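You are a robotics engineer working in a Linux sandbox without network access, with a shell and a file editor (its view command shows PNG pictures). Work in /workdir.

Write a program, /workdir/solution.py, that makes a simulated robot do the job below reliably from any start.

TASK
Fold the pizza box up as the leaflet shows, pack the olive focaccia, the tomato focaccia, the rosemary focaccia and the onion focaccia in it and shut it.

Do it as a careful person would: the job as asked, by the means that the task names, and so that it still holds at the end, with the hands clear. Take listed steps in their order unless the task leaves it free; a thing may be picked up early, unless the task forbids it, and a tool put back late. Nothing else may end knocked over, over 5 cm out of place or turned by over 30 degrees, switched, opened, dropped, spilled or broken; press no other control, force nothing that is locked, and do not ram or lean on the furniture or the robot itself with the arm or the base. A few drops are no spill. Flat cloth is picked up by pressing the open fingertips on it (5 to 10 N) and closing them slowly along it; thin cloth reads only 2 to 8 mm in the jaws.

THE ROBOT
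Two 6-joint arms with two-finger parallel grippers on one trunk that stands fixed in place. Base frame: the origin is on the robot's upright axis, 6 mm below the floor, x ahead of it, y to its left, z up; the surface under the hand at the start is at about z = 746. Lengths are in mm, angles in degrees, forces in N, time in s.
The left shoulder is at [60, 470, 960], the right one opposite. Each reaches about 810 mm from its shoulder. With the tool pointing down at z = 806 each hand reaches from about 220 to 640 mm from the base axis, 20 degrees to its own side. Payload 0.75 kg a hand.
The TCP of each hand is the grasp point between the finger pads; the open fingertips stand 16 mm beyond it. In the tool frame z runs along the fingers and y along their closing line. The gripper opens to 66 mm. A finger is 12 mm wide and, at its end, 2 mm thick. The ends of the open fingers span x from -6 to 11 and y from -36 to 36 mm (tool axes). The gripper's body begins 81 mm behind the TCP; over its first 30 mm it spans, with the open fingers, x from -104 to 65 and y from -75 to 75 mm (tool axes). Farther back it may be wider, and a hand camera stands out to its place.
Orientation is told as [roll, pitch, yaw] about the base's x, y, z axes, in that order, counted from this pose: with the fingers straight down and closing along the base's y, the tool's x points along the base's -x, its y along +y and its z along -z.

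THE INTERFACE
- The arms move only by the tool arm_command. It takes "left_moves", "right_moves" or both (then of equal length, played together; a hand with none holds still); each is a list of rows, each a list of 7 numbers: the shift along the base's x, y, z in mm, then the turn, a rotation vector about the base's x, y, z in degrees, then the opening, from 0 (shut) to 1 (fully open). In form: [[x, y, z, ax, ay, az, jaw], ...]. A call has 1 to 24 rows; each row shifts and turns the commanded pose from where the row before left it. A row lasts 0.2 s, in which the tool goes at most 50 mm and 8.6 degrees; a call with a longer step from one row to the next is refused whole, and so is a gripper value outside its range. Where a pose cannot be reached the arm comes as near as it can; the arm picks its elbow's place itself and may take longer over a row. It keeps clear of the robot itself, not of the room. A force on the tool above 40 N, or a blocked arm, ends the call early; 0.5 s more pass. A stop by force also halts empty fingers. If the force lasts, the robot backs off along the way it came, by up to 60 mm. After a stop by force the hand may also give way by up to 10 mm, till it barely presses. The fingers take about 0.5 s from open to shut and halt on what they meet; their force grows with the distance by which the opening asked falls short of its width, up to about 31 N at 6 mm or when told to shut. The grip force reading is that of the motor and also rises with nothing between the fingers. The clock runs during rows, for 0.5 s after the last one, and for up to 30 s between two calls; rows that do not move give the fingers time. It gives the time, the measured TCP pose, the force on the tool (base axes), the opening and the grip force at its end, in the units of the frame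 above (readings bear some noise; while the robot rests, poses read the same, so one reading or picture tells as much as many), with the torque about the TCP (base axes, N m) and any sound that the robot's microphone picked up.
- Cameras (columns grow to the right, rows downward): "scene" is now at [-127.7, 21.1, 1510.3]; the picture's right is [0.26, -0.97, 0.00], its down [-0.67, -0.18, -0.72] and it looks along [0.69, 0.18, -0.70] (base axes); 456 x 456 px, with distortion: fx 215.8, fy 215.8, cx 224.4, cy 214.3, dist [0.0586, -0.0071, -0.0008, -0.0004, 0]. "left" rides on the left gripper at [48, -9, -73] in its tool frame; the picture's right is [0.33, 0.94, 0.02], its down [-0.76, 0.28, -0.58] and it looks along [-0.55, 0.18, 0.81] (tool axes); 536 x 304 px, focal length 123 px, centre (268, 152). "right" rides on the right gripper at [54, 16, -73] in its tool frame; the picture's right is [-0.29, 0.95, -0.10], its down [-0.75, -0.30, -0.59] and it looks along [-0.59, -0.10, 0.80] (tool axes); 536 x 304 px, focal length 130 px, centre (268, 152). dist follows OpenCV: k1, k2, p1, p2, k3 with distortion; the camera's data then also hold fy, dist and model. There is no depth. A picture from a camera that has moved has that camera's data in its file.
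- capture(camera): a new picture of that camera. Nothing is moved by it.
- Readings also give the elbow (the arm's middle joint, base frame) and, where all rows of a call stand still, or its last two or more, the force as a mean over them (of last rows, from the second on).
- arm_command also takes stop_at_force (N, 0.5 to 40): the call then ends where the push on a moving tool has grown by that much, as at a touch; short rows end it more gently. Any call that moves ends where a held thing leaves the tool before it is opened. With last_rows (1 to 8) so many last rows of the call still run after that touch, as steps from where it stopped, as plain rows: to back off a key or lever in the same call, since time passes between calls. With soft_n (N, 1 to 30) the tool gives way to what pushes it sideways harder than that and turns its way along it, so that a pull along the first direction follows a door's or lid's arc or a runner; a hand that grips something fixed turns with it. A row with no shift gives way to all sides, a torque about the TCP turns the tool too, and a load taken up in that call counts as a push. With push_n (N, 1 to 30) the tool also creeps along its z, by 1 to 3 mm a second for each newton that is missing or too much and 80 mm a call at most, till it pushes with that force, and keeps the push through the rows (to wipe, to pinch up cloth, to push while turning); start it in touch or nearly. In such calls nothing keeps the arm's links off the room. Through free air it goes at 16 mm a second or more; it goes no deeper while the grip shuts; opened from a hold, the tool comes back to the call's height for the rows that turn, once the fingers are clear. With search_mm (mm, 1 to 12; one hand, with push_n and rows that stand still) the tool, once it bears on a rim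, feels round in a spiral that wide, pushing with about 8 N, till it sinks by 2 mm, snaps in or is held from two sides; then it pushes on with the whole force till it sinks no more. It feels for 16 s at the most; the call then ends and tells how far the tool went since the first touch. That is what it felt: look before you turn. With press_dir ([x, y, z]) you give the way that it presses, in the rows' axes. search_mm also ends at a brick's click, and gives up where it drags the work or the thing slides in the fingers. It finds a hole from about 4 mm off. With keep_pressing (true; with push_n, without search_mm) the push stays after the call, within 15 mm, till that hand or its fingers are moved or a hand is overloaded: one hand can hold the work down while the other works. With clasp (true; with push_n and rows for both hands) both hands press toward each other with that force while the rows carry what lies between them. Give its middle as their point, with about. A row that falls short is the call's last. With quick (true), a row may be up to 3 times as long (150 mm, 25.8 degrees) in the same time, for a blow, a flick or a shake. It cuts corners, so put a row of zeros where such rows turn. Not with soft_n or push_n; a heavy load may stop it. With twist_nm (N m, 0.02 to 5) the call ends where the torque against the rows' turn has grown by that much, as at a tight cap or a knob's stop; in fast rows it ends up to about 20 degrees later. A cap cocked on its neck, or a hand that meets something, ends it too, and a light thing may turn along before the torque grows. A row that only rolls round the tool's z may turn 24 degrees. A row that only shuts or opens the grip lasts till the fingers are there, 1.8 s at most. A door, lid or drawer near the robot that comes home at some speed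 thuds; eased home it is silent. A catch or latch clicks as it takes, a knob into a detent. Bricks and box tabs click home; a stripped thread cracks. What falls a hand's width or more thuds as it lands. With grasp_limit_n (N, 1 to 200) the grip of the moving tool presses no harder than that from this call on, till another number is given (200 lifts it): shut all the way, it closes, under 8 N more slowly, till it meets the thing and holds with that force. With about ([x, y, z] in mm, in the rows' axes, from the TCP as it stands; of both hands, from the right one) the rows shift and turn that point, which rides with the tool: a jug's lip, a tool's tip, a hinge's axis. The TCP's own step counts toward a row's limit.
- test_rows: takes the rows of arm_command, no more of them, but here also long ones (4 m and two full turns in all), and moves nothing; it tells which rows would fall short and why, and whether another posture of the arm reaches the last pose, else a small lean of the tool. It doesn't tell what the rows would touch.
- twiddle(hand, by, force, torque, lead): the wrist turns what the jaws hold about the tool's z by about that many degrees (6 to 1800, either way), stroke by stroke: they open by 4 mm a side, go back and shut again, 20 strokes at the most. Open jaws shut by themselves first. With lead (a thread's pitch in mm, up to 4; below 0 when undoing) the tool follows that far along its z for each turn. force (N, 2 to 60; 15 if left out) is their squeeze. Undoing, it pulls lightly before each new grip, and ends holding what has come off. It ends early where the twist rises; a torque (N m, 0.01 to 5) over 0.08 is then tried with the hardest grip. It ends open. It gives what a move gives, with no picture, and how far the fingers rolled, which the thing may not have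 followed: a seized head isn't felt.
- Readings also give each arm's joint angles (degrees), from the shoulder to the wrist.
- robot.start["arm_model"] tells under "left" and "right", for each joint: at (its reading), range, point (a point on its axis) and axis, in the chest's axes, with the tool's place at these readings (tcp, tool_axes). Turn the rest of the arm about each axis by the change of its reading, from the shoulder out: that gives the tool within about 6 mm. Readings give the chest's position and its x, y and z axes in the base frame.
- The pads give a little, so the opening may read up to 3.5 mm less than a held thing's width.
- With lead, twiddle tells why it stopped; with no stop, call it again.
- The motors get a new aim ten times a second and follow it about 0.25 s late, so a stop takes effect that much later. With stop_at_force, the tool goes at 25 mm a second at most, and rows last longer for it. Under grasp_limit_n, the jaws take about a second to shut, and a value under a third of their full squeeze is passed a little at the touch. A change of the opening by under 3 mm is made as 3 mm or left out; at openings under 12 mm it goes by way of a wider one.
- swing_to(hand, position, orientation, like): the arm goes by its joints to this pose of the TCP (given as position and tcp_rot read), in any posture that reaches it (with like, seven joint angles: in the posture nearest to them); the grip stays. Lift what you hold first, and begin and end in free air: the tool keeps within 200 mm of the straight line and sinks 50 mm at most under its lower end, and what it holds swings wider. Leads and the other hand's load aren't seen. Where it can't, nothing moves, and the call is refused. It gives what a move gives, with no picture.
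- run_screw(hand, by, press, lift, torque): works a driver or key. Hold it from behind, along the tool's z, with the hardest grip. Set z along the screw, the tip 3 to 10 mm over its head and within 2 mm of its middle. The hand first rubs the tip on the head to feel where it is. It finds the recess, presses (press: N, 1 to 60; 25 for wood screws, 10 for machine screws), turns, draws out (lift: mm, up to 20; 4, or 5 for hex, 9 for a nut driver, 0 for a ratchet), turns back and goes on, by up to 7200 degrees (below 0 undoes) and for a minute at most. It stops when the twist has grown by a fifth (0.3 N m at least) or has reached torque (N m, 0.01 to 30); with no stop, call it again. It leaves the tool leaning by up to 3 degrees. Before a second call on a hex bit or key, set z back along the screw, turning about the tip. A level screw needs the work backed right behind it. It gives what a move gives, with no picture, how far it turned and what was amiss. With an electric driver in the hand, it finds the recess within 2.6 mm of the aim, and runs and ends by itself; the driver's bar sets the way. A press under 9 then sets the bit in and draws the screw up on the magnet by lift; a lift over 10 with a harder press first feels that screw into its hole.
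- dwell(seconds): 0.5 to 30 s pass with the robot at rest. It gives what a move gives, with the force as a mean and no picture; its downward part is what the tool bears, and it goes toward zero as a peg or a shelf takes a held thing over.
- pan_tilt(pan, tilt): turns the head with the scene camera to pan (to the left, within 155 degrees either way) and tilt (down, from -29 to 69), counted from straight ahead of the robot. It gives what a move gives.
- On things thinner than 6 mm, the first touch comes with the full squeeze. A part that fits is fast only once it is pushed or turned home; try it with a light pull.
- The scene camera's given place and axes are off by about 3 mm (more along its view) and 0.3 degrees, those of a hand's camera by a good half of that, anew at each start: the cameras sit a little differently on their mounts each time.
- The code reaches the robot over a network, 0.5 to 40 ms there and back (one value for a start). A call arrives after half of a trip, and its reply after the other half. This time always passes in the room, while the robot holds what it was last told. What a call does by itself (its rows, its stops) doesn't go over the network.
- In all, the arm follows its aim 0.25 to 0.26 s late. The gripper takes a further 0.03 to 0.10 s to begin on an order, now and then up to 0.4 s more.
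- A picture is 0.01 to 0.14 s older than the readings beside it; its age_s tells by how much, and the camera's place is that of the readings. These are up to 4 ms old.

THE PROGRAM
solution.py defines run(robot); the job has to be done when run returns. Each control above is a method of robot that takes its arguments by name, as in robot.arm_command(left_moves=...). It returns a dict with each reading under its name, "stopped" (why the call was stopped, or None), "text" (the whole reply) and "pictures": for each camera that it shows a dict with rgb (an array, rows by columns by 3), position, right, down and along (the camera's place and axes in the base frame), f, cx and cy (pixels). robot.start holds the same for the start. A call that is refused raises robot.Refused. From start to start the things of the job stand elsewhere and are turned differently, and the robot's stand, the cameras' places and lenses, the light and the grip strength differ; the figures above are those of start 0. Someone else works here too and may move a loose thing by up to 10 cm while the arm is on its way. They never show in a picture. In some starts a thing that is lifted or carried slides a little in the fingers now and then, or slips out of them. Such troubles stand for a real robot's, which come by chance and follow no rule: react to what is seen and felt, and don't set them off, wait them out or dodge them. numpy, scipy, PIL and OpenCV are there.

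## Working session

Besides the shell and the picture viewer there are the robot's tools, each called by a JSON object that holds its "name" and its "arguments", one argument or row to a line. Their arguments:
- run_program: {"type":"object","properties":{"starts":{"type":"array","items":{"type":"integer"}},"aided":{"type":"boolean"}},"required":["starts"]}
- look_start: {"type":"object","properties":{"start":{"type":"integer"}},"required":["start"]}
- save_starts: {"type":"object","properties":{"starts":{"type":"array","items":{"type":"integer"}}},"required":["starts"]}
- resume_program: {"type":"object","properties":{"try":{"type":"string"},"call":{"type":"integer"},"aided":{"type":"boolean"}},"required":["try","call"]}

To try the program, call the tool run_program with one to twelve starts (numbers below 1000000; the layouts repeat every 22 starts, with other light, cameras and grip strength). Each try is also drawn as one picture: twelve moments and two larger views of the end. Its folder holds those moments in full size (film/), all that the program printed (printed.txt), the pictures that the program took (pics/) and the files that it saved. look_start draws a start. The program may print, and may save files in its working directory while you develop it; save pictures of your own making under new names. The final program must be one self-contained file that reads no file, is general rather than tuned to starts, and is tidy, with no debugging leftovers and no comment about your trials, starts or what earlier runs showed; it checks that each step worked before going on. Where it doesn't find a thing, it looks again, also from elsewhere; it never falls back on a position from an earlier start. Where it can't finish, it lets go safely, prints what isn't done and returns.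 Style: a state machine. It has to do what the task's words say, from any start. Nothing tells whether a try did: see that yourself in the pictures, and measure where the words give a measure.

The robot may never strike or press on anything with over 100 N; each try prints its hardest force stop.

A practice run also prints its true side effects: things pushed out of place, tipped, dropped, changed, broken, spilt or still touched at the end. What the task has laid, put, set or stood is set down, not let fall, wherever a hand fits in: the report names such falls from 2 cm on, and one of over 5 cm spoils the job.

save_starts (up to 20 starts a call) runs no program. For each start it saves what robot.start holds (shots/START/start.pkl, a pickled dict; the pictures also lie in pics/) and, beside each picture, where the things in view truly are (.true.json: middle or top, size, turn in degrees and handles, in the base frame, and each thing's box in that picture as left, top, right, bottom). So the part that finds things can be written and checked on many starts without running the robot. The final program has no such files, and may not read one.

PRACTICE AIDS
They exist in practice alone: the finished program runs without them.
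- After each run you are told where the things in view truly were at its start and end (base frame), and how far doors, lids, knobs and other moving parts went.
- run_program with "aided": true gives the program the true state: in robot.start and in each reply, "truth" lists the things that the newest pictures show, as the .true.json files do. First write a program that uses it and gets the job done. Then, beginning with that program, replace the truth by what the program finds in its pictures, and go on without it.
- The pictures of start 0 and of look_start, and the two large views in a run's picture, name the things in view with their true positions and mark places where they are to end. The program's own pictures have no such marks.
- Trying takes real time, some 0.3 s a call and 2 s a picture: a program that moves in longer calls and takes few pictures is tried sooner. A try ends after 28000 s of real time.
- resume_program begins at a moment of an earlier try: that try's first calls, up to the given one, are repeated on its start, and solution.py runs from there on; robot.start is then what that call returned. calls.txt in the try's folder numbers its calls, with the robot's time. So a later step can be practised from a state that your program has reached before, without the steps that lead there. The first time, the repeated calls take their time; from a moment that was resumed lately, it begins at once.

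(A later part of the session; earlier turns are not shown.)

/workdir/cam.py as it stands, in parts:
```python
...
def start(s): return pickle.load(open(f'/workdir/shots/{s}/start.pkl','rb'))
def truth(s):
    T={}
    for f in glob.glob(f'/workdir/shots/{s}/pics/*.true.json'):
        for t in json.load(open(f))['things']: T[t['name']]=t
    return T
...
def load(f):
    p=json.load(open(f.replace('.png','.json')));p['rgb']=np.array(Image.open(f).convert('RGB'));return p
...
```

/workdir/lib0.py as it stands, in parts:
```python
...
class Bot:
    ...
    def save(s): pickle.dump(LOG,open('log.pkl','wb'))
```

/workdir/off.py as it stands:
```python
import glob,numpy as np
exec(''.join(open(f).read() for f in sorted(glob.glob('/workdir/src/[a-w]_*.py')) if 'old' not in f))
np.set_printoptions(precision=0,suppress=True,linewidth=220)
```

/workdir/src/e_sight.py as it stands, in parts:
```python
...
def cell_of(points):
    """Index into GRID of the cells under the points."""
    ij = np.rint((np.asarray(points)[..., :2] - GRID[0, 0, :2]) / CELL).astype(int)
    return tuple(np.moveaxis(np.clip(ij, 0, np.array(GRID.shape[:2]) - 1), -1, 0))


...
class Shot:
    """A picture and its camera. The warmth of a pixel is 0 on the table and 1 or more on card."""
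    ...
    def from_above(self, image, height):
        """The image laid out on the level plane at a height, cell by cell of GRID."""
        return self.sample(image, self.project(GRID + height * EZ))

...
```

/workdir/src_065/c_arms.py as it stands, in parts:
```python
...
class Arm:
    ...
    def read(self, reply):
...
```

```bash
cd /workdir && cat src/g_skills.py
```

```text
# ---------------------------------------------------------------- handling card

OTHER = {"left": "right", "right": "left"}
CREASE_MOMENT = 1.72
BODY_FRONT, BODY_TOP = 178.0, 852.0


def stretch(hand, T):
    """Distance of the wrist from the shoulder."""
    return np.linalg.norm(T[:3, 3] - HAND * T[:3, 2] - shoulder(hand))


def unease(hand, T, jaw=1.0):
    """How awkward a pose is for an arm: 0 when it is comfortable and clear of the robot's body."""
    x, _, z, r = hull(hand, T, jaw).T
    body = np.maximum(x - r - BODY_FRONT, z - r - BODY_TOP).min()
    return max(0, stretch(hand, T) - 530) / 4 + 1.5 * max(0, 12 - joint_margin(hand, T)) + 2 * max(0, 18 - body)


def attitudes(hand, place):
    """Ways for a tool to point down at a place, each with a small cost for being unusual."""
    out = atan2d(*(place - shoulder(hand))[1::-1])
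    leans = [(0, 0)] + list(itertools.product((12, 24, 35), (-70, -35, 0, 35, 70)))
    return [(attitude(out + yaw, lean, out + toward), lean / 8 + abs(yaw) / 60 + abs(toward) / 30)
            for yaw in range(-120, 121, 30) for lean, toward in leans]


def easy_attitude(hand, place, poses_with, avoid=()):
    """The most comfortable attitude for work with the shut fingertips; poses_with gives that work's poses."""

    def cost(option):
        return option[1] + max(unease(hand, T, 0) + max(0, 35 - gap(hull(hand, T, 0), avoid)) for T in poses_with(option[0]))

    return min(attitudes(hand, place), key=cost)[0]


def legs(stroke, stops):
    """Cuts a stroke at the stops into legs for Arms.follow."""
    return [[stroke(t) for t in ((a + b) / 2, b)] for a, b in zip(stops, stops[1:])]


class Hands:
    """Ways of holding the box and of folding its panels."""

    def land(self, hand, pose, jaw, clear=60.0):
        """Comes down on a surface expected at pose; returns the force reading from before the touch."""
        arms, arm = self.arms, self.arms[hand]
        self.travel(hand, frame(p=clear * EZ) @ pose, jaw)
        arms.reach(hand, frame(p=16 * EZ) @ pose, speed=18)
        idle, lag = arm.force, arm.tip()[2] - apply(arm.goal, TIP)[2]
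        for drop in (19, 5, 5, 5):
            arms.nudge(hand, -drop * EZ, speed=4)
            if arm.tip()[2] - apply(arm.goal, TIP)[2] - max(lag, 0) > 3:
                return idle
        raise Trouble(f"the {hand} hand found nothing under it")

    def travel(self, hand, pose, jaw=None):
        """Goes to a pose over the top of the box."""
        arm = self.arms[hand]
        way = [forward(hand, q) for q in np.linspace(joints_for(hand, arm.goal), joints_for(hand, pose), 9)]
        things = self.box.balls()
        for lift in range(0, 300, 20):
            low = min(arm.goal[2, 3], pose[2, 3]) + lift
            path = [frame(p=max(0, low - T[2, 3]) * EZ) @ T for T in way]
            if min(gap(hull(hand, T), things) for T in path[1:-1]) > 14:
                break
        self.arms.move(hand, *path, pose, jaw=jaw, push=ZERO)

    def pressing_pose(self, hand, spots, avoid):
        """The most comfortable way to put the shut fingertips on one of the spots, clear of the balls."""
        walls = self.box.balls()
        walls = walls[walls[:, 2] > self.box.pose[2, 3] + [*spots[0], 0][2] + 12]

        def options():
            for rank, spot in enumerate(spots):
                place = apply(self.box.pose, [*spot, CARD / 2][:3])
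                for R, cost in attitudes(hand, place):
                    T = tip_at(place, R)
                    balls = hull(hand, T, 0)
                    crowding = max(0, 35 - gap(balls, avoid)) + 2 * max(0, 14 - gap(balls, walls))
                    yield unease(hand, T, 0) + crowding + cost + 3 * rank, T

        return min(options(), key=lambda option: option[0])[1]

    def hold(self, hand, spots, force, work=()):
        """Presses the box on the table, clear of the poses that the other hand will work in."""
        arms, arm = self.arms, self.arms[hand]
        avoid = np.vstack([hull(OTHER[hand], T) for T in (*work, arms[OTHER[hand]].goal)])
        idle = self.land(hand, self.pressing_pose(hand, spots, avoid), 0, 70)
        arms.move(hand, frame(p=-EZ) @ arm.pose, push=-force * EZ)
        arms.bear(hand, -force * EZ, idle)

    def let_go(self, hand, up=70.0):
        arm = self.arms[hand]
        self.arms.move(hand, frame(p=2 * EZ) @ arm.pose, frame(p=up * EZ) @ arm.pose, push=ZERO, speed=12)

    def park(self, hand):
        self.travel(hand, frame(attitude(-25 * SIDE[hand]), [330, 370 * SIDE[hand], self.box.pose[2, 3] + 200]))

    def drag(self, target, spots):
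        """Slides the box over the table with a fingertip of each hand on it."""
        arms, start = self.arms, self.box.pose
        for hand, spot in spots.items():
            places = [apply(T, [*spot, CARD / 2]) for T in (start, target)]
            R = easy_attitude(hand, places[0], lambda R: [tip_at(p, R) for p in places])
            self.land(hand, tip_at(places[0], R), 0, 70)
            arms.move(hand, frame(p=-EZ) @ arms[hand].pose, push=-6 * EZ)
        far = max(np.linalg.norm(apply(target, [*spot, 0]) - apply(start, [*spot, 0])) for spot in spots.values())
        plans = {}
        for hand in spots:
            goal = arms[hand].goal
            spot = apply(inverse(start) @ goal, TIP)
            plans[hand] = [(tip_at(apply(blend(start, target, s), spot), goal[:3, :3]), 0.0, arms[hand].push)
                           for s in np.linspace(0, 1, int(far / 9) + 4)]
        arms.play(plans)
        for _ in range(2):
            short = {h: (apply(arms[h].goal, TIP) - arms[h].tip()) * [1, 1, 0] for h in spots}
            if max(np.linalg.norm(v) for v in short.values()) > 4:
                arms.play({h: arms.steps(h, [], push=arms[h].push + arms[h].stiffness() @ v) for h, v in short.items()})
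        arms.play({h: arms.steps(h, [frame(p=up * EZ) @ arms[h].pose for up in (2, 70)], push=ZERO, speed=12) for h in spots})

    def prying_pose(self, hand, name, lean=8.0):
        """Maps a point of the box to the pose with one pad on it, facing the panel's edge; also gives that pad."""
        out = PANELS[name].out
        yaw = 90 if out[0] else 0
        R = attitude(yaw, lean, atan2d(-out[1], -out[0]))
        point = pad(np.sign(R[:, 1] @ out))
        return (lambda p: self.box.pose @ tip_at(p, R, point)), point

    def pry(self, hand, name, length, along, moment, top=50):
        """Presses a pad against the edge of a flat panel and takes it up by friction, so that it stays off the table.

        Returns the crease as it was felt, and the angle reached."""
        arms, arm, holder = self.arms, self.arms[hand], self.arms[OTHER[hand]]
        pose_at, point = self.prying_pose(hand, name)
        out, crease = PANELS[name].out, PANELS[name].crease + along
        squeeze, held = max(6.0, 3 * moment / length), holder.push

        def felt():
            return apply(inverse(self.box.pose), arm.tip(point))

        def go(place, push, speed=3):
            counter = self.box.way(-0.7 * (push @ out) * out)
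            arms.play({hand: arms.steps(hand, [pose_at(place)], push=self.box.way(push), speed=speed),
                       holder.hand: arms.steps(holder.hand, [], push=held + counter)})

        self.land(hand, pose_at(crease + (length + 10) * out - CARD / 2 * EZ), 1)
        crease[2] = felt()[2]
        go(crease + (length - 2) * out - EZ, -3 * out - EZ, 2)
        crease[:2] = (felt() - length * out)[:2]
        anchor = holder.tip()
        go(crease + length * out - EZ, -squeeze * out)
        lead, radius, reached = 1.5, length, 0.0
        for angle in np.array([0.15, 0.4, 0.7, 1]) * top:
            ray, across = out * cosd(angle) + EZ * sind(angle), EZ * cosd(angle) - out * sind(angle)
            go(crease + radius * ray + lead * across, moment / length * min(1, angle / 16) * across - squeeze * ray, length / 16)
            off = felt() - crease
            note(f'pry {angle:.0f} {off@ray-length:.0f},{off@across:.0f}',hand)
            if np.hypot(off @ out, off[2]) < length - 14 or -self.box.way(ray) @ arm.force > -0.3 * squeeze:
                break
            reached = atan2d(off[2], off @ out)
            lead, radius = np.clip(lead - 0.6 * off @ across, -3, 8), min(radius, off @ ray + 3)
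        go(crease + (length + 12) * out + (off[2] + 8) * EZ, ZERO, 7)
        return crease + CARD / 2 * EZ + (holder.tip() - anchor) @ self.box.way(out) * out, reached

    def side_stroke(self, name, crease, angle):
        """Pose, jaw and load of the pad that pushes a side over."""
        pose_at, _ = self.prying_pose("left", name)
        out = PANELS[name].out
        ray, across = out * cosd(angle) + EZ * sind(angle), EZ * cosd(angle) - out * sind(angle)
        if angle < 82:
            height = np.clip(48.3 * sind(angle) - 14, 2, 34)
            place = 48.3 * ray - (48.3 * sind(angle) - height) * (EZ + 0.14 * out)
            load = 6 * across - np.clip((65 - angle) / 6, 0, 6) * ray
        else:
            place, load = 35 * ray, 7.5 * across
        return pose_at(crease + place - CARD / 2 * across + 25 * EY), 1.0, self.box.way(load)

    def fold_side(self, end, over=152):
        name, s = end + " side", ENDS[end]
        work = [self.side_stroke(name, PANELS[name].crease, a)[0] for a in (46, 90, over)]
        self.hold("right", [(-45 * s, -30), (-25 * s, -45), (0, -60)], 27, work)
        crease, reached = self.pry("left", name, 48.3, 5 * EY, 156 * CREASE_MOMENT)
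        note(f'reached {reached:.0f}','right')
        if reached > 28:
            angles = [0.6 * reached - 8, 50, 70, 90, 112, 134, over, over]
            self.arms.move("left", frame(p=self.box.way(12 * s * EX)) @ self.side_stroke(name, crease, angles[0])[0], speed=8)
            for _ in self.arms.follow("left", [[self.side_stroke(name, crease, t) for t in (a, (a + b) / 2, b)]
                                               for a, b in zip(angles, angles[1:])]):
                note(_,'left')
            self.arms.wait(3);note('OVER','left')
            back = [self.side_stroke(name, crease, t)[0] for t in (over, 120, 100, 82, 66)]
            self.arms.move("left", *back, frame(p=45 * EZ) @ back[-1], push=ZERO, speed=7)
        self.let_go("right")

    def ear_stroke(self, hand, name, avoid=()):
        """Maps an ear's angle to the pose with the shut fingers against its outer face."""
        panel, s = PANELS[name], ENDS[name.split()[0]]

        def pose_at(R, angle, off=0.0, up=0.0):
            T = self.box.folded({name: angle}).place(name)
            flank = FINGERS @ R.T
            flank = flank[flank[:, 2] < 24] @ T[:3, :3]
            radius = np.clip(42 - np.average(flank @ panel.out, weights=np.exp(flank[:, 2] / 2)), 30, 56)
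            place = panel.crease + radius * panel.out - 4 * s * EX - (CARD / 2 + flank[:, 2].max() + off) * EZ
            return tip_at(apply(T, place) + up * EZ, R)

        best = easy_attitude(hand, apply(self.box.pose, panel.crease),
                             lambda R: [pose_at(R, 0, 14), pose_at(R, 90), pose_at(R, 155)], avoid)
        return functools.partial(pose_at, best)

    def fold_ear(self, hand, name, over=152):
        pose_at, start = self.ear_stroke(hand, name, hull(OTHER[hand], self.arms[OTHER[hand]].goal, 0)), self.box.angle[name]
        self.travel(hand, pose_at(start, 14, 45), 0)
        self.arms.reach(hand, pose_at(start, 14), speed=15)
        self.arms.move(hand, *map(pose_at, np.linspace(start, over, 12)), speed=7)
        self.arms.settle(hand, tries=1)
        self.arms.wait(3)
        self.look();note('ear',hand)
        self.arms.move(hand, *map(pose_at, np.linspace(over, 75, 6)), pose_at(75, 0, 45), speed=10)

    def tipping_stroke(self, s, angle):
        """Pose, jaw and load of a grip on a side that swings the base up about the front crease."""
        swing = about(rx(angle), PANELS["front"].crease)
        pose = tip_at(apply(swing, [104 * s, 55, 24]), rx(0.45 * angle - 15) @ attitude(90, 6, 90 + 90 * s))
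        return self.box.pose @ pose, 0.0, self.box.way(min(4, angle / 4) * swing[:3, 2])

    def crease_front(self, top=72):
        arms = self.arms
        s = min(ENDS.values(), key=lambda s: sum(unease("left", self.tipping_stroke(s, a)[0]) for a in (0, top)))
        self.hold("right", [(0, -99)], 19, [self.tipping_stroke(s, a)[0] for a in (0, top)])
        grip = self.tipping_stroke(s, 0)[0]
        self.travel("left", frame(p=50 * EZ) @ grip, 1)
        arms.reach("left", grip, speed=15)
        arms.move("left", jaw=0, grasp_limit_n=18)
        note('grip','left')
        angles = np.linspace(0, top, 4)
        for _ in arms.follow("left", [[self.tipping_stroke(s, t) for t in ((a + b) / 2, b)] for a, b in zip(angles, angles[1:])], 8, 4):
            note(_,'left')
        arms.wait(2);self.look();note('top','right')
        arms.move("right", arms["right"].pose, push=-6 * EZ)
        arms.move("left", *[self.tipping_stroke(s, a)[0] for a in np.linspace(top, 0.6 * top - 6, 4)], push=ZERO, speed=10)
        self.let_go("right", 30)
        arms.nudge("right", self.box.way([0, -60, 110]))
        arms.move("left", *[self.tipping_stroke(s, a)[0] for a in np.linspace(0.6 * top - 6, 0, 4)], speed=10)
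        arms.move("left", jaw=1, grasp_limit_n=200)
        self.let_go("left")

    def hooking_stroke(self, slope):
        """Pose, jaw and load of a grip, down to the front wall's top crease, on the inner wall standing at slope."""
        root = apply(about(rx(-22), PANELS["front"].crease), PANELS["top"].crease)
        return self.box.pose @ tip_at(root, rx(90 - slope) @ ry(-8) @ DOWN), 0.0, -5 * EZ

    def hook_inner(self, hand="left", top=145):
        arms, grip = self.arms, self.hooking_stroke(88)[0]
        astride = frame(p=self.box.way(-17 * EY)) @ grip
        self.travel(hand, frame(p=65 * EZ) @ astride, 1)
        arms.reach(hand, astride, speed=15)
        arms.move(hand, grip, jaw=0, push=-5 * EZ, speed=3)
        self.look();note('pinched',hand)
        for _ in arms.follow(hand, legs(self.hooking_stroke, np.linspace(88, top, 3)), 8, 4):
            note(_,hand)
        arms.wait(3);S.capture(camera='right');note('hook',hand)
        arms.move(hand, *[self.hooking_stroke(slope)[0] for slope in (115, 88)], push=ZERO, speed=10)
        arms.move(hand, jaw=1)
        self.let_go(hand)

    def rolling_stroke(self, front, slope=0.0, tilt=48.0, x=-10.0, lean=12.0):
        """Pose, jaw and load of the hand whose outer finger raises the front wall and whose inner one rolls it over."""
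        ray, across = EZ * sind(front) - EY * cosd(front), EY * sind(front) + EZ * cosd(front)
        outer = (PANELS["front"].crease + x * EX + np.interp(slope, [180, 235], [38, 24]) * ray
                 - (CARD / 2 + 14 * max(0, sind(90 - tilt - front))) * across)
        width, load = OPENING, 5 * across
        if slope:
            box = Box(np.eye(4), {"front": front, "top": min(88, slope - front - 8), "inner": max(8, slope - front - 88)})
            span = apply(box.place("inner"), [x, -167, -CARD / 2]) - outer
            tilt, width, load = max(0, atan2d(span[2], span[1])), np.linalg.norm(span), np.interp(slope, [150, 185], [5, 0]) * EY - np.interp(slope, [150, 195], [0, 12]) * EZ
        jaw = width / OPENING
        return self.box.pose @ tip_at(outer, rx(tilt) @ ry(-lean) @ DOWN, pad(-1, jaw)), jaw, self.box.way(load)

    def roll_inner(self, hand="right", upright=85):
        arms, start = self.arms, self.box.angle["front"]
        self.hold(OTHER[hand], [(0, 35), (-30, 40), (0, 50)], 18, [self.rolling_stroke(upright, s)[0] for s in (0, 235)])
        self.look()
        before = frame(p=self.box.way([0, -18, 2])) @ self.rolling_stroke(start)[0]
        self.travel(hand, before @ frame(p=-60 * EZ), 1)
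        arms.reach(hand, before, speed=15)
        for _ in arms.follow(hand, legs(self.rolling_stroke, np.linspace(start, upright, 4)), most=6):
            S.capture(camera='left');note(_,hand)
        for _ in arms.follow(hand, legs(functools.partial(self.rolling_stroke, upright), [140, 150, 168, 186, 210, 235]), most=6):
            S.capture(camera='left');note(_,hand)
        arms.move(hand, self.front_grip(22), jaw=0, push=3 * EZ, speed=3)
        for rock in (6, -6, 6, -6, 6, -6):
            arms.move(hand, self.front_grip(arms[hand].width, rock))
            if arms[hand].width < 10.5:
                break
        arms.move(hand, self.front_grip(), push=-4 * EZ)
        self.let_go(OTHER[hand])
        arms.move(hand, jaw=0.5, push=ZERO)

    def front_grip(self, width=10.0, rock=0.0):
        """Pose of the right hand with the rolled front wall between its fingers."""
        return self.box.pose @ tip_at([-10, -83 + width / 2, 15], rx(rock) @ ry(-12) @ DOWN)

    def hold_front(self):
        grip = self.front_grip()
        self.travel("right", grip @ frame(p=-55 * EZ), 0.6)
        self.arms.reach("right", grip, speed=15)
        self.arms.move("right", jaw=0)
        self.arms.move("right", push=-8 * EZ)

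    def slide(self, target):
        """Slides the box over the table by its front wall."""
        arms, grip = self.arms, inverse(self.box.pose) @ self.arms["right"].goal
        arms.reach("right", *[blend(self.box.pose, target, s) @ grip for s in (0.5, 1)], push=ZERO, speed=10)
        arms.move("right", push=-8 * EZ)

    def lid_frame(self, slope):
        """Takes the flat lid to where it is with the back wall and lid together at a slope."""
        return self.box.pose @ about(rx(slope), PANELS["back"].crease)

    def raising_pose(self, slope):
        """Pose of the left hand with its lower finger behind the end of the lid."""
        place = apply(self.lid_frame(slope), [0, 298, -CARD / 2 - 24 * max(0, sind(45 - slope))])
        return tip_at(place, self.box.pose[:3, :3] @ rx(np.clip(slope, 45, 75) - 90) @ DOWN, pad(1))

    def raise_back(self):
        arms, grip = self.arms, self.arms["right"].goal
        nod = about(turn(self.box.way(13 * EX)), apply(self.box.pose, PANELS["front"].crease))
        self.travel("left", frame(p=self.box.way(45 * EY)) @ self.raising_pose(8) @ frame(p=-45 * EZ), 1)
        arms.move("right", nod @ grip, push=-3 * EZ, speed=3)
        self.look();note('nod','right')
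        arms.reach("left", self.raising_pose(8), speed=15)
        arms.move("right", grip, push=-8 * EZ, speed=3)
        arms.move("left", *map(self.raising_pose, np.linspace(8, 103, 12)), speed=18)
        arms.wait(2);self.look();note('up','left')
        arms.move("left", *map(self.raising_pose, np.linspace(103, 40, 8)), self.raising_pose(40) @ frame(p=-50 * EZ), speed=18)

    def rim_pose(self, name, lid, twist, out, up, point=TIP):
        """Pose of the left hand at a wing or the flap, twisted about its crease, with a tool point out and up from there."""
        panel = PANELS[name]
        place = panel.crease + abs(panel.out[0]) * 34 * EY + out * panel.out + up * EZ
        R = turn(twist * np.cross(panel.out, EZ)) @ rz(min(4, -15 * panel.out[0])) @ rx(-90) @ DOWN
        return lid @ tip_at(place, R, point)

    def twist_rim(self, name, over=124):
        """Grips a wing or the flap and turns it over."""
        arms, start, lid = self.arms, self.box.angle[name], self.box.place("lid")
        radius, dip = (10, self.box.angle["back"] - 16) if name == "flap" else (25, 0)

        def grip(angle):
            lowered = self.box.folded({"back": self.box.angle["back"] - dip * np.interp(angle, [70, over], [0, 1])})
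            return self.rim_pose(name, lowered.place("lid"), angle, radius * cosd(angle), radius * sind(angle))

        self.travel("left", grip(start) @ frame(p=-70 * EZ), 1)
        arms.reach("left", grip(start), speed=20)
        arms.move("left", jaw=0);note('pinch','left')
        arms.move("left", *map(grip, np.linspace(start, over, 9)), speed=10)
        arms.wait(3);note('twisted','left')
        arms.move("left", *map(grip, np.linspace(over, 72, 4)), speed=10)
        arms.move("left", jaw=0.3)
        arms.move("left", grip(72) @ frame(p=-70 * EZ))

    def flatten_rim(self, name, least=0.0):
        """Squeezes a standing wing or flap flat against the lid, so that it springs back only to upright."""
        arms, flap = self.arms, name == "flap"
        resting = self.box.place("lid")
        raised = self.box.folded({"back": 72}).place("lid") if flap else resting

        def jaws(lid, twist, inward, jaw=1.0, below=3.0):
            return self.rim_pose(name, lid, -twist, -inward, -below - (0 if flap else 5 * sind(twist)), pad(1, jaw))

        astride = jaws(resting, 0, 22, below=9) if flap else jaws(resting, 30, 14, below=7)
        self.travel("left", astride @ frame(p=-90 * EZ), 1)
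        arms.reach("left", astride, jaws(raised, 41, 30), speed=15);self.look();note('astride','left')
        arms.move("left", jaws(raised, 41, 63), speed=6);note('pushed','left')
        arms.play({"left": arms.chain("left", [(jaws(raised, twist, inward, jaw), jaw, ZERO)
                                               for twist, inward, jaw in ((30, 59, 0.55), (10, 47, max(least, 0.1)), (6, 46, least))], 4)})
        arms.wait(3);self.look();note('flat','left')
        arms.move("left", jaws(raised, 20, 40), jaw=1, speed=8)
        arms.move("left", astride, astride @ frame(p=-90 * EZ), speed=20)

    def closing_stroke(self, slope):
        """Pose, jaw and load of the left hand, whose front finger leads the lid shut while the other backs the box."""
        box = self.box.folded({"back": min(slope, 90), "lid": max(0, slope - 90)})
        lean = np.interp(slope, [40, 90, 136, 162, 180], [62, 47, 45, 28, 20])
        along = np.interp(slope, [40, 95, 136], [132, 85, (OPENING * cosd(lean) - 1) / -cosd(max(slope, 136))])
        T = box.place("lid")
        place = apply(T, [-25, 129.7 + along, -CARD / 2 - np.interp(slope, [40, 70, 150], [8, 2, 1])])
        return (tip_at(place, self.box.pose[:3, :3] @ rx(-lean) @ DOWN, pad(-1)), 1.0,
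                np.interp(slope, [40, 125], [0, 5]) * T[:3, 2])

    def shut_lid(self):
        arms, start = self.arms, self.box.angle["back"] + self.box.angle["lid"]

        def fence(x, y, z, lean=42):
            return self.box.pose @ tip_at([x, y, z], attitude(-90, lean, 90))

        def lead(slopes, speed):
            for _ in arms.follow("left", legs(self.closing_stroke, slopes), speed, 4):
                S.capture(camera='right');note(_,'left')
                if np.linalg.norm(arms['left'].force)>15: raise Trouble('jam')

        self.travel("right", fence(-101.5, -43, 85, 52), 0.4)
        arms.reach("right", fence(-101.5, -43, 46, 52), speed=12)
        arms.move("right", fence(-101.5, -43, 43, 52))
        arms.move("right", jaw=0)
        arms.move("right", push=-12 * EZ)
        under = self.closing_stroke(start - 5)[0]
        self.travel("left", under @ frame(p=-55 * EZ), 1)
        arms.reach("left", under, speed=15);note('fence','right')
        lead([start - 5, 60, 90, 110, 124, 136], 10)
        arms.move("right", jaw=0.3, push=ZERO)
        arms.move("right", fence(-101.5, -80, 62, 52), fence(-90, -108, 62, 52), fence(-20, -105, 40), fence(-20, -93, 36), jaw=1, speed=15);note('fence','right')
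        lead([136, 148, 162], 5)
        arms.reach("right", fence(-20, -108, 44), fence(-20, -108, 74), fence(-20, -98, 73), speed=8)
        for _ in arms.follow("right", [[(fence(-20, y, z), 1.0, self.box.way(load * EY))] for y, z, load in ((-84, 68, 3), (-70, 62, 6), (-70, 62, 6))], 3, 6):
            S.capture(camera='right');note(_,'right')
        lead([162, 170], 4)
        arms.move("right", fence(-20, -100, 62), fence(-20, -100, 40), fence(-20, -92, 36), push=ZERO, speed=10)
        lead([170, 176, 181], 4)
        arms.move("left", push=self.box.way([0, -3, -16]));note('pressed','left');S.capture(camera='right')
        arms.wait(5)
        self.let_go("left", 110)
```

```bash
cd /workdir && tail -n 32 runs/044_start20/solution.py; echo ------; for r in 049 050 052 055 059 065; do echo "== $r"; sed -n '/^def trial/,$p' runs/${r}_start20/solution.py; done; cat show.sh; cat lg.py; cat mont.py
```

```text
    S.arm_command(**{h+'_moves':[[0,0,up/5,0,0,0,A[h].jaw]]*5+[[0,0,0,0,0,0,A[h].jaw]]});A.take(S.last);A[h].push=np.zeros(3);A.swing(h,A[h].reading)
def sync():
    for h in SIDE: A.swing(h,A[h].reading)
def run(robot):
    global S,A,J
    S=Spy(robot);J=Dev();A=J.arms=Arms(S)
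    A['left'].zero=np.array([0.52,0.64,-0.39,-2.88,1.02,0.08]);A['right'].zero=np.array([0.21,-0.8,0.96,0.22,-1.66,-4.16])
    for h in SIDE: A[h].anchor();A[h].jaw=min(1,A[h].width/66)
    J.look()
    try: trial()
    except Trouble as e: J.look();note('TROUBLE '+str(e)[:90])
    finally: pickle.dump(S.log,open('log.pkl','wb'))
def put(x,y,yaw,l=(0,170),r=(0,-120)):
    J.drag(frame(rz(yaw),[x,y,J.box.pose[2,3]]),{'left':l,'right':r});J.look();note('PUT')
def trial():
    sync();J.look()
    for e,p in zip(ENDS,((362,150,3),(418,105,0))):
        put(*p);J.park('left');J.fold_side(e);J.look();note('CALL')
        if J.box.angle[e+' side']<60: return
    J.park('right')
    work=[J.ear_stroke('right',e+' front ear')(a) for a in(0,60,155) for e in ENDS]
    J.hold('left',[(0,35),(-30,40),(0,50)],19,work)
    for e in ENDS:
        J.look();J.fold_ear('right',e+' front ear');J.look();note('CALL')
        if J.box.angle[e+' front ear']<60: return
    J.let_go('left');J.look();put(395,165,-5);J.park('left')
    J.crease_front();J.park('right');J.look();note('CALL')
    if J.box.angle['front']<33: return
    J.hook_inner();J.look();note('CALL')
    if J.box.angle['inner']<33: return
    put(368,85,0,(0,200),(0,-20))
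    J.roll_inner();J.look();note('CALL','right')
------
== 049
def trial():
    h='right';A[h].jaw=0;J.look()
    G=lambda z,t=0,y=-73:J.box.pose @ tip_at([-15, y, z], rx(t)@ry(-12) @ DOWN)
    A.move(h,G(15),push=5*EZ);note('LIFT',h)
    for t in(6,-6,6,-6,0):
        A.move(h,G(15,t,-83+A[h].width/2));note(f'ROCK{t}',h)
        if A.sounds or A[h].width<11: break
    if A[h].width>11:
        A.move(h,jaw=.55,push=ZERO);A.move(h,G(5,0,-65),speed=3);note('OPEN',h)
        A.move(h,G(6),jaw=0);A.wait(1);note('SHUT',h)
    S.capture(camera='left');print(A.sounds)
    if A[h].width>11: return
    A.move(h,jaw=.6);A.wait(1);note('OPEN',h)
== 050
def trial():
    release('left');release('right',70);sync();J.look();LOUD[0]=1
    J.park('left');J.hold_front();note('HOLD','right')
    for e in ENDS:
        J.look();J.fold_ear('left',e+' back ear');J.look();note('CALL')
        if J.box.angle[e+' back ear']<60: return
    J.raise_back();J.look();note('CALL')
    if J.box.angle['back']<30: return
    for e in ENDS:
        J.fold_wing(e);J.look();note('CALL')
== 052
def trial():
    release('left');release('right',70);sync();J.look();LOUD[0]=1
    J.park('left');J.hold_front();note('HOLD','right')
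    for e in ENDS:
        J.look();J.fold_ear('left',e+' back ear',168);J.look();note('CALL')
        if J.box.angle[e+' back ear']<60: return
    J.raise_back();J.look();note('CALL')
    if J.box.angle['back']<30: return
    for e in ENDS:
        J.fold_wing(e);J.look();note('CALL')
== 055
def trial():
    A['right'].jaw=0;A.swing('left',A['left'].reading);J.look();LOUD[0]=1
    for n in ('far wing','near wing','flap'):
        J.twist_rim(n);J.look();note('CALL')
        J.flatten_rim(n);J.look();note('CALL')
== 059
def trial():
    A['right'].jaw=0;A.swing('left',A['left'].reading);J.look()
    for n in ('far wing','near wing','flap'):
        LOUD[0]=0;J.twist_rim(n);J.look();note('CALL')
        LOUD[0]=1;J.flatten_rim(n);J.look();note('CALL')
        if J.box.angle[n]<85: return
    A.move('right',jaw=.5,push=ZERO);J.let_go('right');J.look();note('CALL')
    J.shut_lid();A.wait(5);J.look();note('CALL')
== 065
def trial():
    A['right'].jaw=0;A.swing('left',A['left'].reading);J.look();LOUD[0]=1
    A.move('right',jaw=.5,push=ZERO);J.let_go('right');J.look();note('CALL')
    J.shut_lid();J.look();note('CALL');J.let_go('right')
    for i in range(3): A.wait(10);J.look();note('CALL')
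#!/bin/bash
cat $(ls -d /workdir/runs/* | tail -1)/printed.txt | sed 's/, 7[345][0-9].0\]/]/; s/\.0\b//g; s/  */ /g' | sed -n "${1:-1,200}p"
import sys,pickle,glob,numpy as np
np.set_printoptions(precision=0,suppress=True,linewidth=220)
exec(open('src/a_head.py').read()+open('src/b_kin.py').read())
d=sorted(glob.glob('/workdir/runs/*'))[-1] if sys.argv[1]=='-' else glob.glob(f'/workdir/runs/{sys.argv[1]}*')[0]
L=pickle.load(open(d+'/log.pkl','rb'));said={}
short=lambda k:''.join(w[0] for w in k.split()) if ' ' in k else k
for i in range(int(sys.argv[2])-1,min(len(L),int(sys.argv[3]))):
    n,kw,o,last,pose,ang=L[i][:6];t=f'{i+1} {n[:3]}'
    for h in SIDE:
        if h+'_moves' in kw or kw.get('hand')==h:
            T=frame(Rotation.from_euler('xyz',last[h+'_tcp_rot'],degrees=True).as_matrix()@DOWN,last[h+'_position'])
            t+=f" {h[0].upper()}{len(kw.get(h+'_moves',[]))} {apply((inverse(pose) if pose is not None else np.eye(4))@T,TIP)}r{np.array(last[h+'_tcp_rot'])}F{np.array(last[h+'_force'])}w{last[h+'_grip_width']:.0f}"
        else: t+=f" {h[0]}F{np.array(last[h+'_force'])}"
    ch={k:v for k,v in ang.items() if abs(v-said.get(k,0))>=1};said.update(ch)
    t+=(f' {pose[:3,3]} ' if pose is not None else '')+' '.join(f'{short(k)}={v:.0f}' for k,v in ch.items())
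    print(' '.join(t.replace('. ',' ').replace('.]',']').split()).replace('[ ','['))
import sys,pickle,glob,numpy as np,cv2
from PIL import Image
d=sorted(glob.glob('/workdir/runs/*'))[-1] if len(sys.argv)<2 or sys.argv[1]=='-' else glob.glob(f'/workdir/runs/{sys.argv[1]}*')[0]
L=pickle.load(open(d+'/log.pkl','rb'));ims=[]
for i,l in enumerate(L):
    if l[0]=='capture':
        c=l[1]['camera'];im=l[2]['pictures'][c]['rgb']
        if c=='scene':
            from cam import proj
            u,v=proj(l[2]['pictures'][c],[380,50,790])[0].astype(int);im=cv2.resize(im[v-51:v+51,max(0,u-90):u+90],(536,304),interpolation=cv2.INTER_CUBIC)
        else: im=im[::-1,::-1]
        im=(255*(im/255.)**.8).astype('uint8').copy();cv2.putText(im,f'#{i+1} {c}',(4,296),0,.55,(255,255,0),2);ims.append(im)
if len(sys.argv)>2: ims=eval('[ims[i] for i in np.r_[%s] if i<len(ims)]'%sys.argv[2])
print(d,len(ims));ims+=[ims[0]*0]*(-len(ims)%3)
Image.fromarray(np.vstack([np.hstack(ims[i:i+3]) for i in range(0,len(ims),3)])).save('/workdir/pics/m.png')
```

View /workdir/start0/pics/000_scene.png

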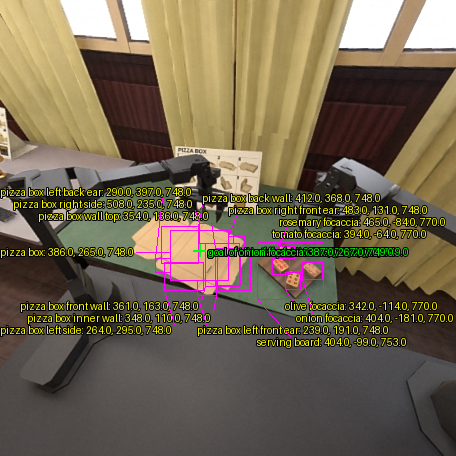

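```bash
cd /workdir && cat cam.py; cat cal3.py; sed -n '/^def trial/,$p' solution.py; ls runs/065_start20 runs/065_start20/film; python3 - <<'E'
import json
t=json.load(open('shots/20/pics/000_scene.true.json'))
for x in t if isinstance(t,list) else t['things']:
    if 'pizza box ' not in x['name']: print(x)
E
```

```text
import numpy as np, cv2, pickle, json, glob
def ray(p,uv):
    uv=np.asarray(uv,float).reshape(-1,2)
    K=np.array([[p['f'],0,p['cx']],[0,p.get('fy',p['f']),p['cy']],[0,0,1]])
    d=np.array(p.get('dist',np.zeros(5)),float)
    n=cv2.undistortPoints(uv.reshape(-1,1,2),K,d).reshape(-1,2)
    A=np.array([p['right'],p['down'],p['along']])
    return np.c_[n,np.ones(len(n))]@A
def hit(p,uv,z):
    r=ray(p,uv);o=np.array(p['position'])
    return o+r*((z-o[2])/r[:,2])[:,None]
def proj(p,X):
    X=np.asarray(X,float).reshape(-1,3)
    A=np.array([p['right'],p['down'],p['along']])
    c=(X-np.array(p['position']))@A.T
    x=c[:,0]/c[:,2];y=c[:,1]/c[:,2]
    k1,k2,p1,p2,k3=p.get('dist',np.zeros(5))
    r2=x*x+y*y;g=1+k1*r2+k2*r2*r2+k3*r2**3
    xd=x*g+2*p1*x*y+p2*(r2+2*x*x);yd=y*g+p1*(r2+2*y*y)+2*p2*x*y
    return np.c_[p['f']*xd+p['cx'],p.get('fy',p['f'])*yd+p['cy']]
def start(s): return pickle.load(open(f'/workdir/shots/{s}/start.pkl','rb'))
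def truth(s):
    T={}
    for f in glob.glob(f'/workdir/shots/{s}/pics/*.true.json'):
        for t in json.load(open(f))['things']: T[t['name']]=t
    return T
from PIL import Image
def load(f):
    p=json.load(open(f.replace('.png','.json')));p['rgb']=np.array(Image.open(f).convert('RGB'));return p
def tri(obs):
    A=np.zeros((3,3));b=np.zeros(3)
    for p,uv in obs:
        r=ray(p,uv)[0];r/=np.linalg.norm(r);M=np.eye(3)-np.outer(r,r);A+=M;b+=M@np.array(p['position'])
    return np.linalg.solve(A,b)
import sys,time;from cam import *
import kin0
exec(open('/workdir/off.py').read());np.set_printoptions(precision=2)
TP=pickle.load(open('/workdir/true_poses.pkl','rb'))
for s in(20,5,16):
    L=pickle.load(open(f'runs/066_start{s}/log.pkl','rb'));c,y=TP[s]
    shots=[Shot(l[1]['camera'],l[2]['pictures'][l[1]['camera']],Arm(l[1]['camera'],l[3]) if l[1]['camera']!='scene' else None,741) for l in L if l[0]=='capture'][2:]
    for sh in shots[1:]: sh.tau=kin0.chain(sh.camera,sh.q)[4]
    b,sc=search_table(shots[0],Box(frame(p=[380,120,742.5])),range(-90,91,4))
    for name,sp in dict(off=[2]*6+[1.7]*3+[.2]*3+[1e-4]*18,flex=[2]*6+[1.7]*3+[.2]*3+[1]*6+[1e-4]*12,back=[2]*6+[1.7]*3+[.2]*3+[1]*12+[1e-4]*6,base=[2]*6+[1.7]*3+[.2]*3+[1]*12+[3]*3+[.5]*3).items():
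        def model(x):
            P=[shots[0].told@nudged(x[4:10])]
            for sh in shots[1:]:
                v=x[10:].reshape(2,-1)[int(sh.camera=='right')]
                P.append(frame(p=v[24:27])@about(turn(v[27:30]),shoulder(sh.camera))@forward(sh.camera,sh.q+v[:6]+v[12:18]*sh.tau+v[18:24]*np.tanh(sh.tau/.02)*[0,0,0,1,0,1])@sh.mount@nudged(v[6:12]))
            return Box(b.pose@frame(rz(x[3]),x[:3])),P
        t=time.time();x,ms=adjust(model,np.r_[10,10,7,3,3,3,5,.3,.3,.3,sp,sp],shots,[22,14,8,5,3,2]);B=model(x)[0].pose
        print(s,name,B[:3,3]-c,round(atan2d(B[1,0],B[0,0])-np.degrees(y),1),x[4:10],np.percentile([np.median(abs(m)) for m in ms],[10,50,90]),round(time.time()-t))
        for v in x[10:].reshape(2,-1): print('    ',v[np.array(sp)>.01])
def trial():
    sync();J.look();rng=np.random.default_rng(int(J.box.pose[0,3]))
    z=J.box.pose[2,3]
    for h in SIDE: J.park(h)
    S.capture(camera='scene')
    for h in SIDE:
        other=hull(OTHER[h],A[OTHER[h]].goal);P=[]
        def ok(T):
            b=hull(h,T)
            return unease(h,T)<13 and (b[:,2]-b[:,3]).min()>z+42 and (b[:,0]+b[:,3]-.65*(b[:,2]-z)).max()<520 and gap(b,other)>35
        last=A[h].goal
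        while len(P)<26:
            t=apply(J.box.pose,[rng.uniform(-130,130),rng.uniform(-170,300),0]);az=atan2d(*(t-shoulder(h))[1::-1])
            R=attitude(az+rng.uniform(-130,130),rng.uniform(0,62),az+rng.uniform(-80,80))
            T=tip_at(t,R)@frame(p=-rng.uniform(70,200)*EZ)
            if not ok(T): continue
            a,b=joints_for(h,last),joints_for(h,T)
            if np.abs(a-b).max()>110: continue
            way=[forward(h,q) for q in np.linspace(a,b,9)]
            if not all(ok(w) for w in way[1:]): continue
            P.append(T);last=T
            A.move(h,*way);S.capture(camera=h)
        A.nudge(h,40*EZ) if unease(h,frame(p=40*EZ)@last)<16 else 0
        J.park(h)
runs/065_start20:
calls.txt
film
film.png
log.pkl
pics
printed.txt
solution.py

runs/065_start20/film:
00_599s.png
01_599s.png
02_599s.png
03_599s.png
04_603s.png
05_634s.png
06_634s.png
07_664s.png
08_676s.png
09_687s.png
10_697s.png
11_697s.png
{'name': 'pizza box', 'centre': [388.0, 48.0, 737.0], 'size': [203.0, 163.0, 3.0], 'yaw': -1.0, 'tilt': 0, 'foot_top_z': [735.0, 738.0], 'box': [179, 229, 220, 271]}
{'name': 'olive focaccia', 'centre': [294.0, -323.0, 758.0], 'size': [54.0, 41.0, 21.0], 'yaw': -96.0, 'tilt': 0, 'foot_top_z': [748.0, 769.0], 'box': [282, 251, 297, 261]}
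{'name': 'tomato focaccia', 'centre': [346.0, -236.0, 758.0], 'size': [54.0, 41.0, 21.0], 'yaw': -102.0, 'tilt': 0, 'foot_top_z': [748.0, 769.0], 'box': [259, 242, 272, 253]}
{'name': 'rosemary focaccia', 'centre': [368.0, -342.0, 758.0], 'size': [54.0, 41.0, 21.0], 'yaw': 90.0, 'tilt': 0, 'foot_top_z': [748.0, 769.0], 'box': [281, 236, 296, 246]}
{'name': 'onion focaccia', 'centre': [452.0, -270.0, 758.0], 'size': [54.0, 41.0, 21.0], 'yaw': -172.0, 'tilt': 0, 'foot_top_z': [748.0, 769.0], 'box': [261, 222, 274, 234]}
{'name': 'serving board', 'centre': [365.0, -292.0, 742.0], 'size': [195.0, 198.0, 13.0], 'yaw': -119.0, 'tilt': 0, 'foot_top_z': [735.0, 748.0], 'box': [248, 222, 303, 272]}
```

```bash
cd /workdir && cat > tv.py <<'E'
from cam import *
exec(open('/workdir/off.py').read())
ims=[]
for s in range(22):
    st=start(s);z=truth(s)['pizza box']['centre'][2]
    sh=Shot('scene',st['pictures']['scene'],None,z)
    im=np.dstack([sh.from_above(sh.rgb[...,c],z) for c in range(3)])[::-1,::-1].astype('uint8').copy()
    cv2.putText(im,str(s),(4,16),0,.55,(255,255,0),2)
    for x in (200,400,600):
        for y in(-400,-200,0,200,400,600):
            i,j=cell_of([x,y]);cv2.circle(im,(int(349-j),int(199-i)),1,(255,0,255) if y else (0,255,255),-1)
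    ims.append(im)
ims+=[ims[0]*0]*2
Image.fromarray(np.vstack([np.hstack(ims[i:i+4]) for i in range(0,24,4)])).save('pics/m.png')
E
python3 tv.py
```

```text
(no output)
```

View /workdir/pics/m.png

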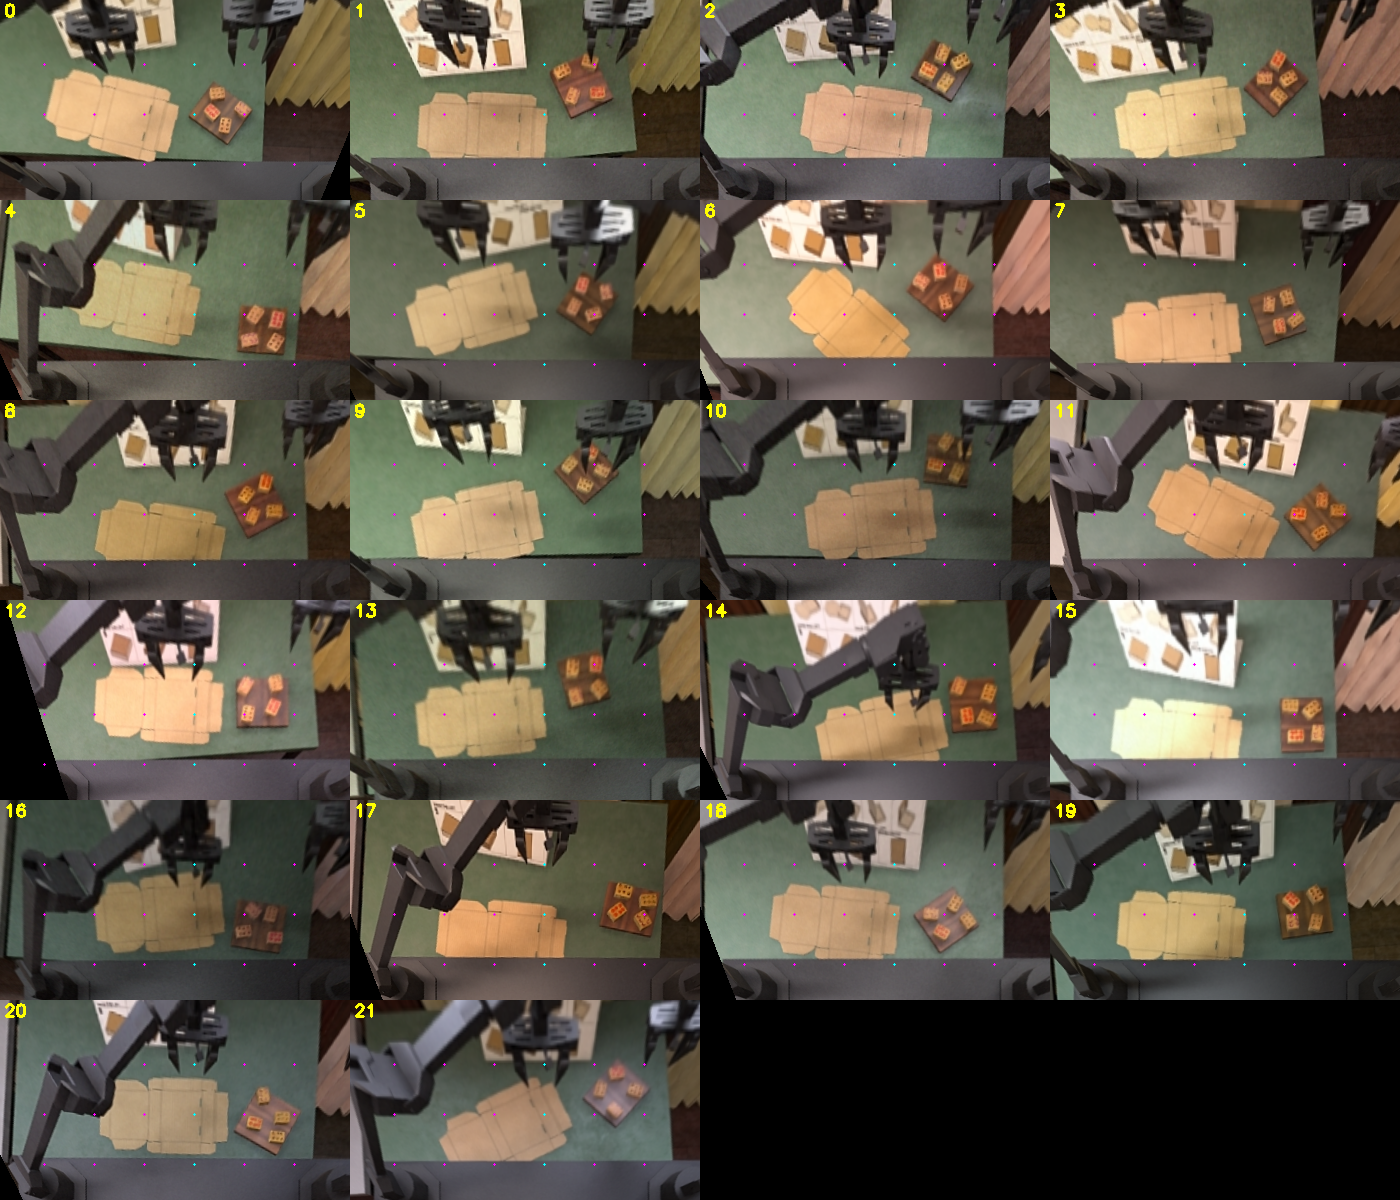

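```bash
cd /workdir && python3 - <<'E'
import pickle
L=pickle.load(open('runs/065_start20/log.pkl','rb'))
for l in (L[0],L[3],L[-2]):
    print(l[0],{k:v for k,v in l[2].items() if k not in('truth','pictures','text') and 'left_' not in k and 'right_' not in k and 'chest' not in k}, list(l[2].get('pictures',{})))
L=pickle.load(open('runs/049_start20/log.pkl','rb'))
for i,l in enumerate(L):
    for k in l[2]:
        if 'sound' in k or 'heard' in k: print(i,k,l[2][k])
print([k for k in L[3][2] if 'left_' in k])
E
cat runs/049_start20/printed.txt; cat runs/044_start20/printed.txt | head -30; python3 -c "import scipy,numpy,cv2;print(scipy.__version__,numpy.__version__,cv2.__version__)"
```

```text
capture {'stopped': None, 'taken': ''} ['scene']
arm_command {'stopped': None, 't': 600.7, "right joints allow a turn about the tool's z of": [100.0, -240.0], 'head pan, tilt': [-6.8, 50.0], 'stops so far': '1, the hardest at 40 N'} []
dwell {'stopped': None, 't': 697.1, 'head pan, tilt': [-6.8, 50.0], 'stops so far': '1, the hardest at 40 N'} []
6 heard click, click
['left_position', 'left_tcp_rot', 'left_force', 'left_torque', 'left_grip_width', 'left_grip_force', 'left_joint angles', 'left_elbow']
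#3 LIFT at[-16 -72 18] off[-1 1 3] F[-3 -6 -4] w20 [380 93]y3 tilt1 back=1 ffe=90 fs=90 front=89 inner=76 nbe=-10 nfe=90 ns=90 top=87
#4 ROCK6 at[-15 -75 15] off[-0 -2 0] F[-0 3 -4] w12 [380 94]y3 back=0 fs=88 inner=102 ns=89 top=71
#5 ROCK-6 at[-14 -77 20] off[1 -0 5] F[-4 -7 -4] w9 [380 93]y3 tilt1 back=1 front=90 inner=108 top=72
[]
   !! 7 heard click, click
   !! 7 stops so far 1, the hardest at 40 N
   !! 7 stopped in row 1 (left hand) the force on the tool passed its limit at 40 N (the readings are from after the stop); the commanded pose is now the measured one
#8 TROUBLE stopped in row 1 (left hand): the force on the tool passed its limit at 40 N (the readings [381 93]y3 back=0 inner=98 top=81
#20 PUT [373 143]y2
#48 OVER at[44 31 23] off[5 2 4] F[5 -1 9] w66 [375 149]y2 fbe=-12 ffe=-12 fs=140
#51 CALL [375 149]y2 fbe=-1 ffe=-1 fs=82
#67 PUT [419 111]y0
#96 OVER at[-41 27 21] off[0 0 1] F[-5 5 15] w66 [420 113]y0 nbe=-29 nfe=-29 ns=147
#99 CALL [420 113]y0 nbe=-13 nfe=-13 ns=86
#123 CALL [424 109]y0 ffe=86 fs=77
#136 CALL [424 110]y0 nfe=84 ns=69
#154 PUT [403 160]y-3
#181 CALL [409 170]y5 ffe=84 front=33 inner=2 nbe=-10 nfe=83 ns=82 top=12
#195 CALL [409 156]y5 front=17 inner=62 top=18
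#214 PUT [383 96]y3 nfe=84 ns=84
#245 CALL at[-15 -75 24] off[-5 3 2] F[-4 -8 7] w12 [387 93]y3 ffe=90 fs=87 front=91 inner=125 nfe=90 ns=87 top=47
1.16.1 2.3.5 4.12.0
```

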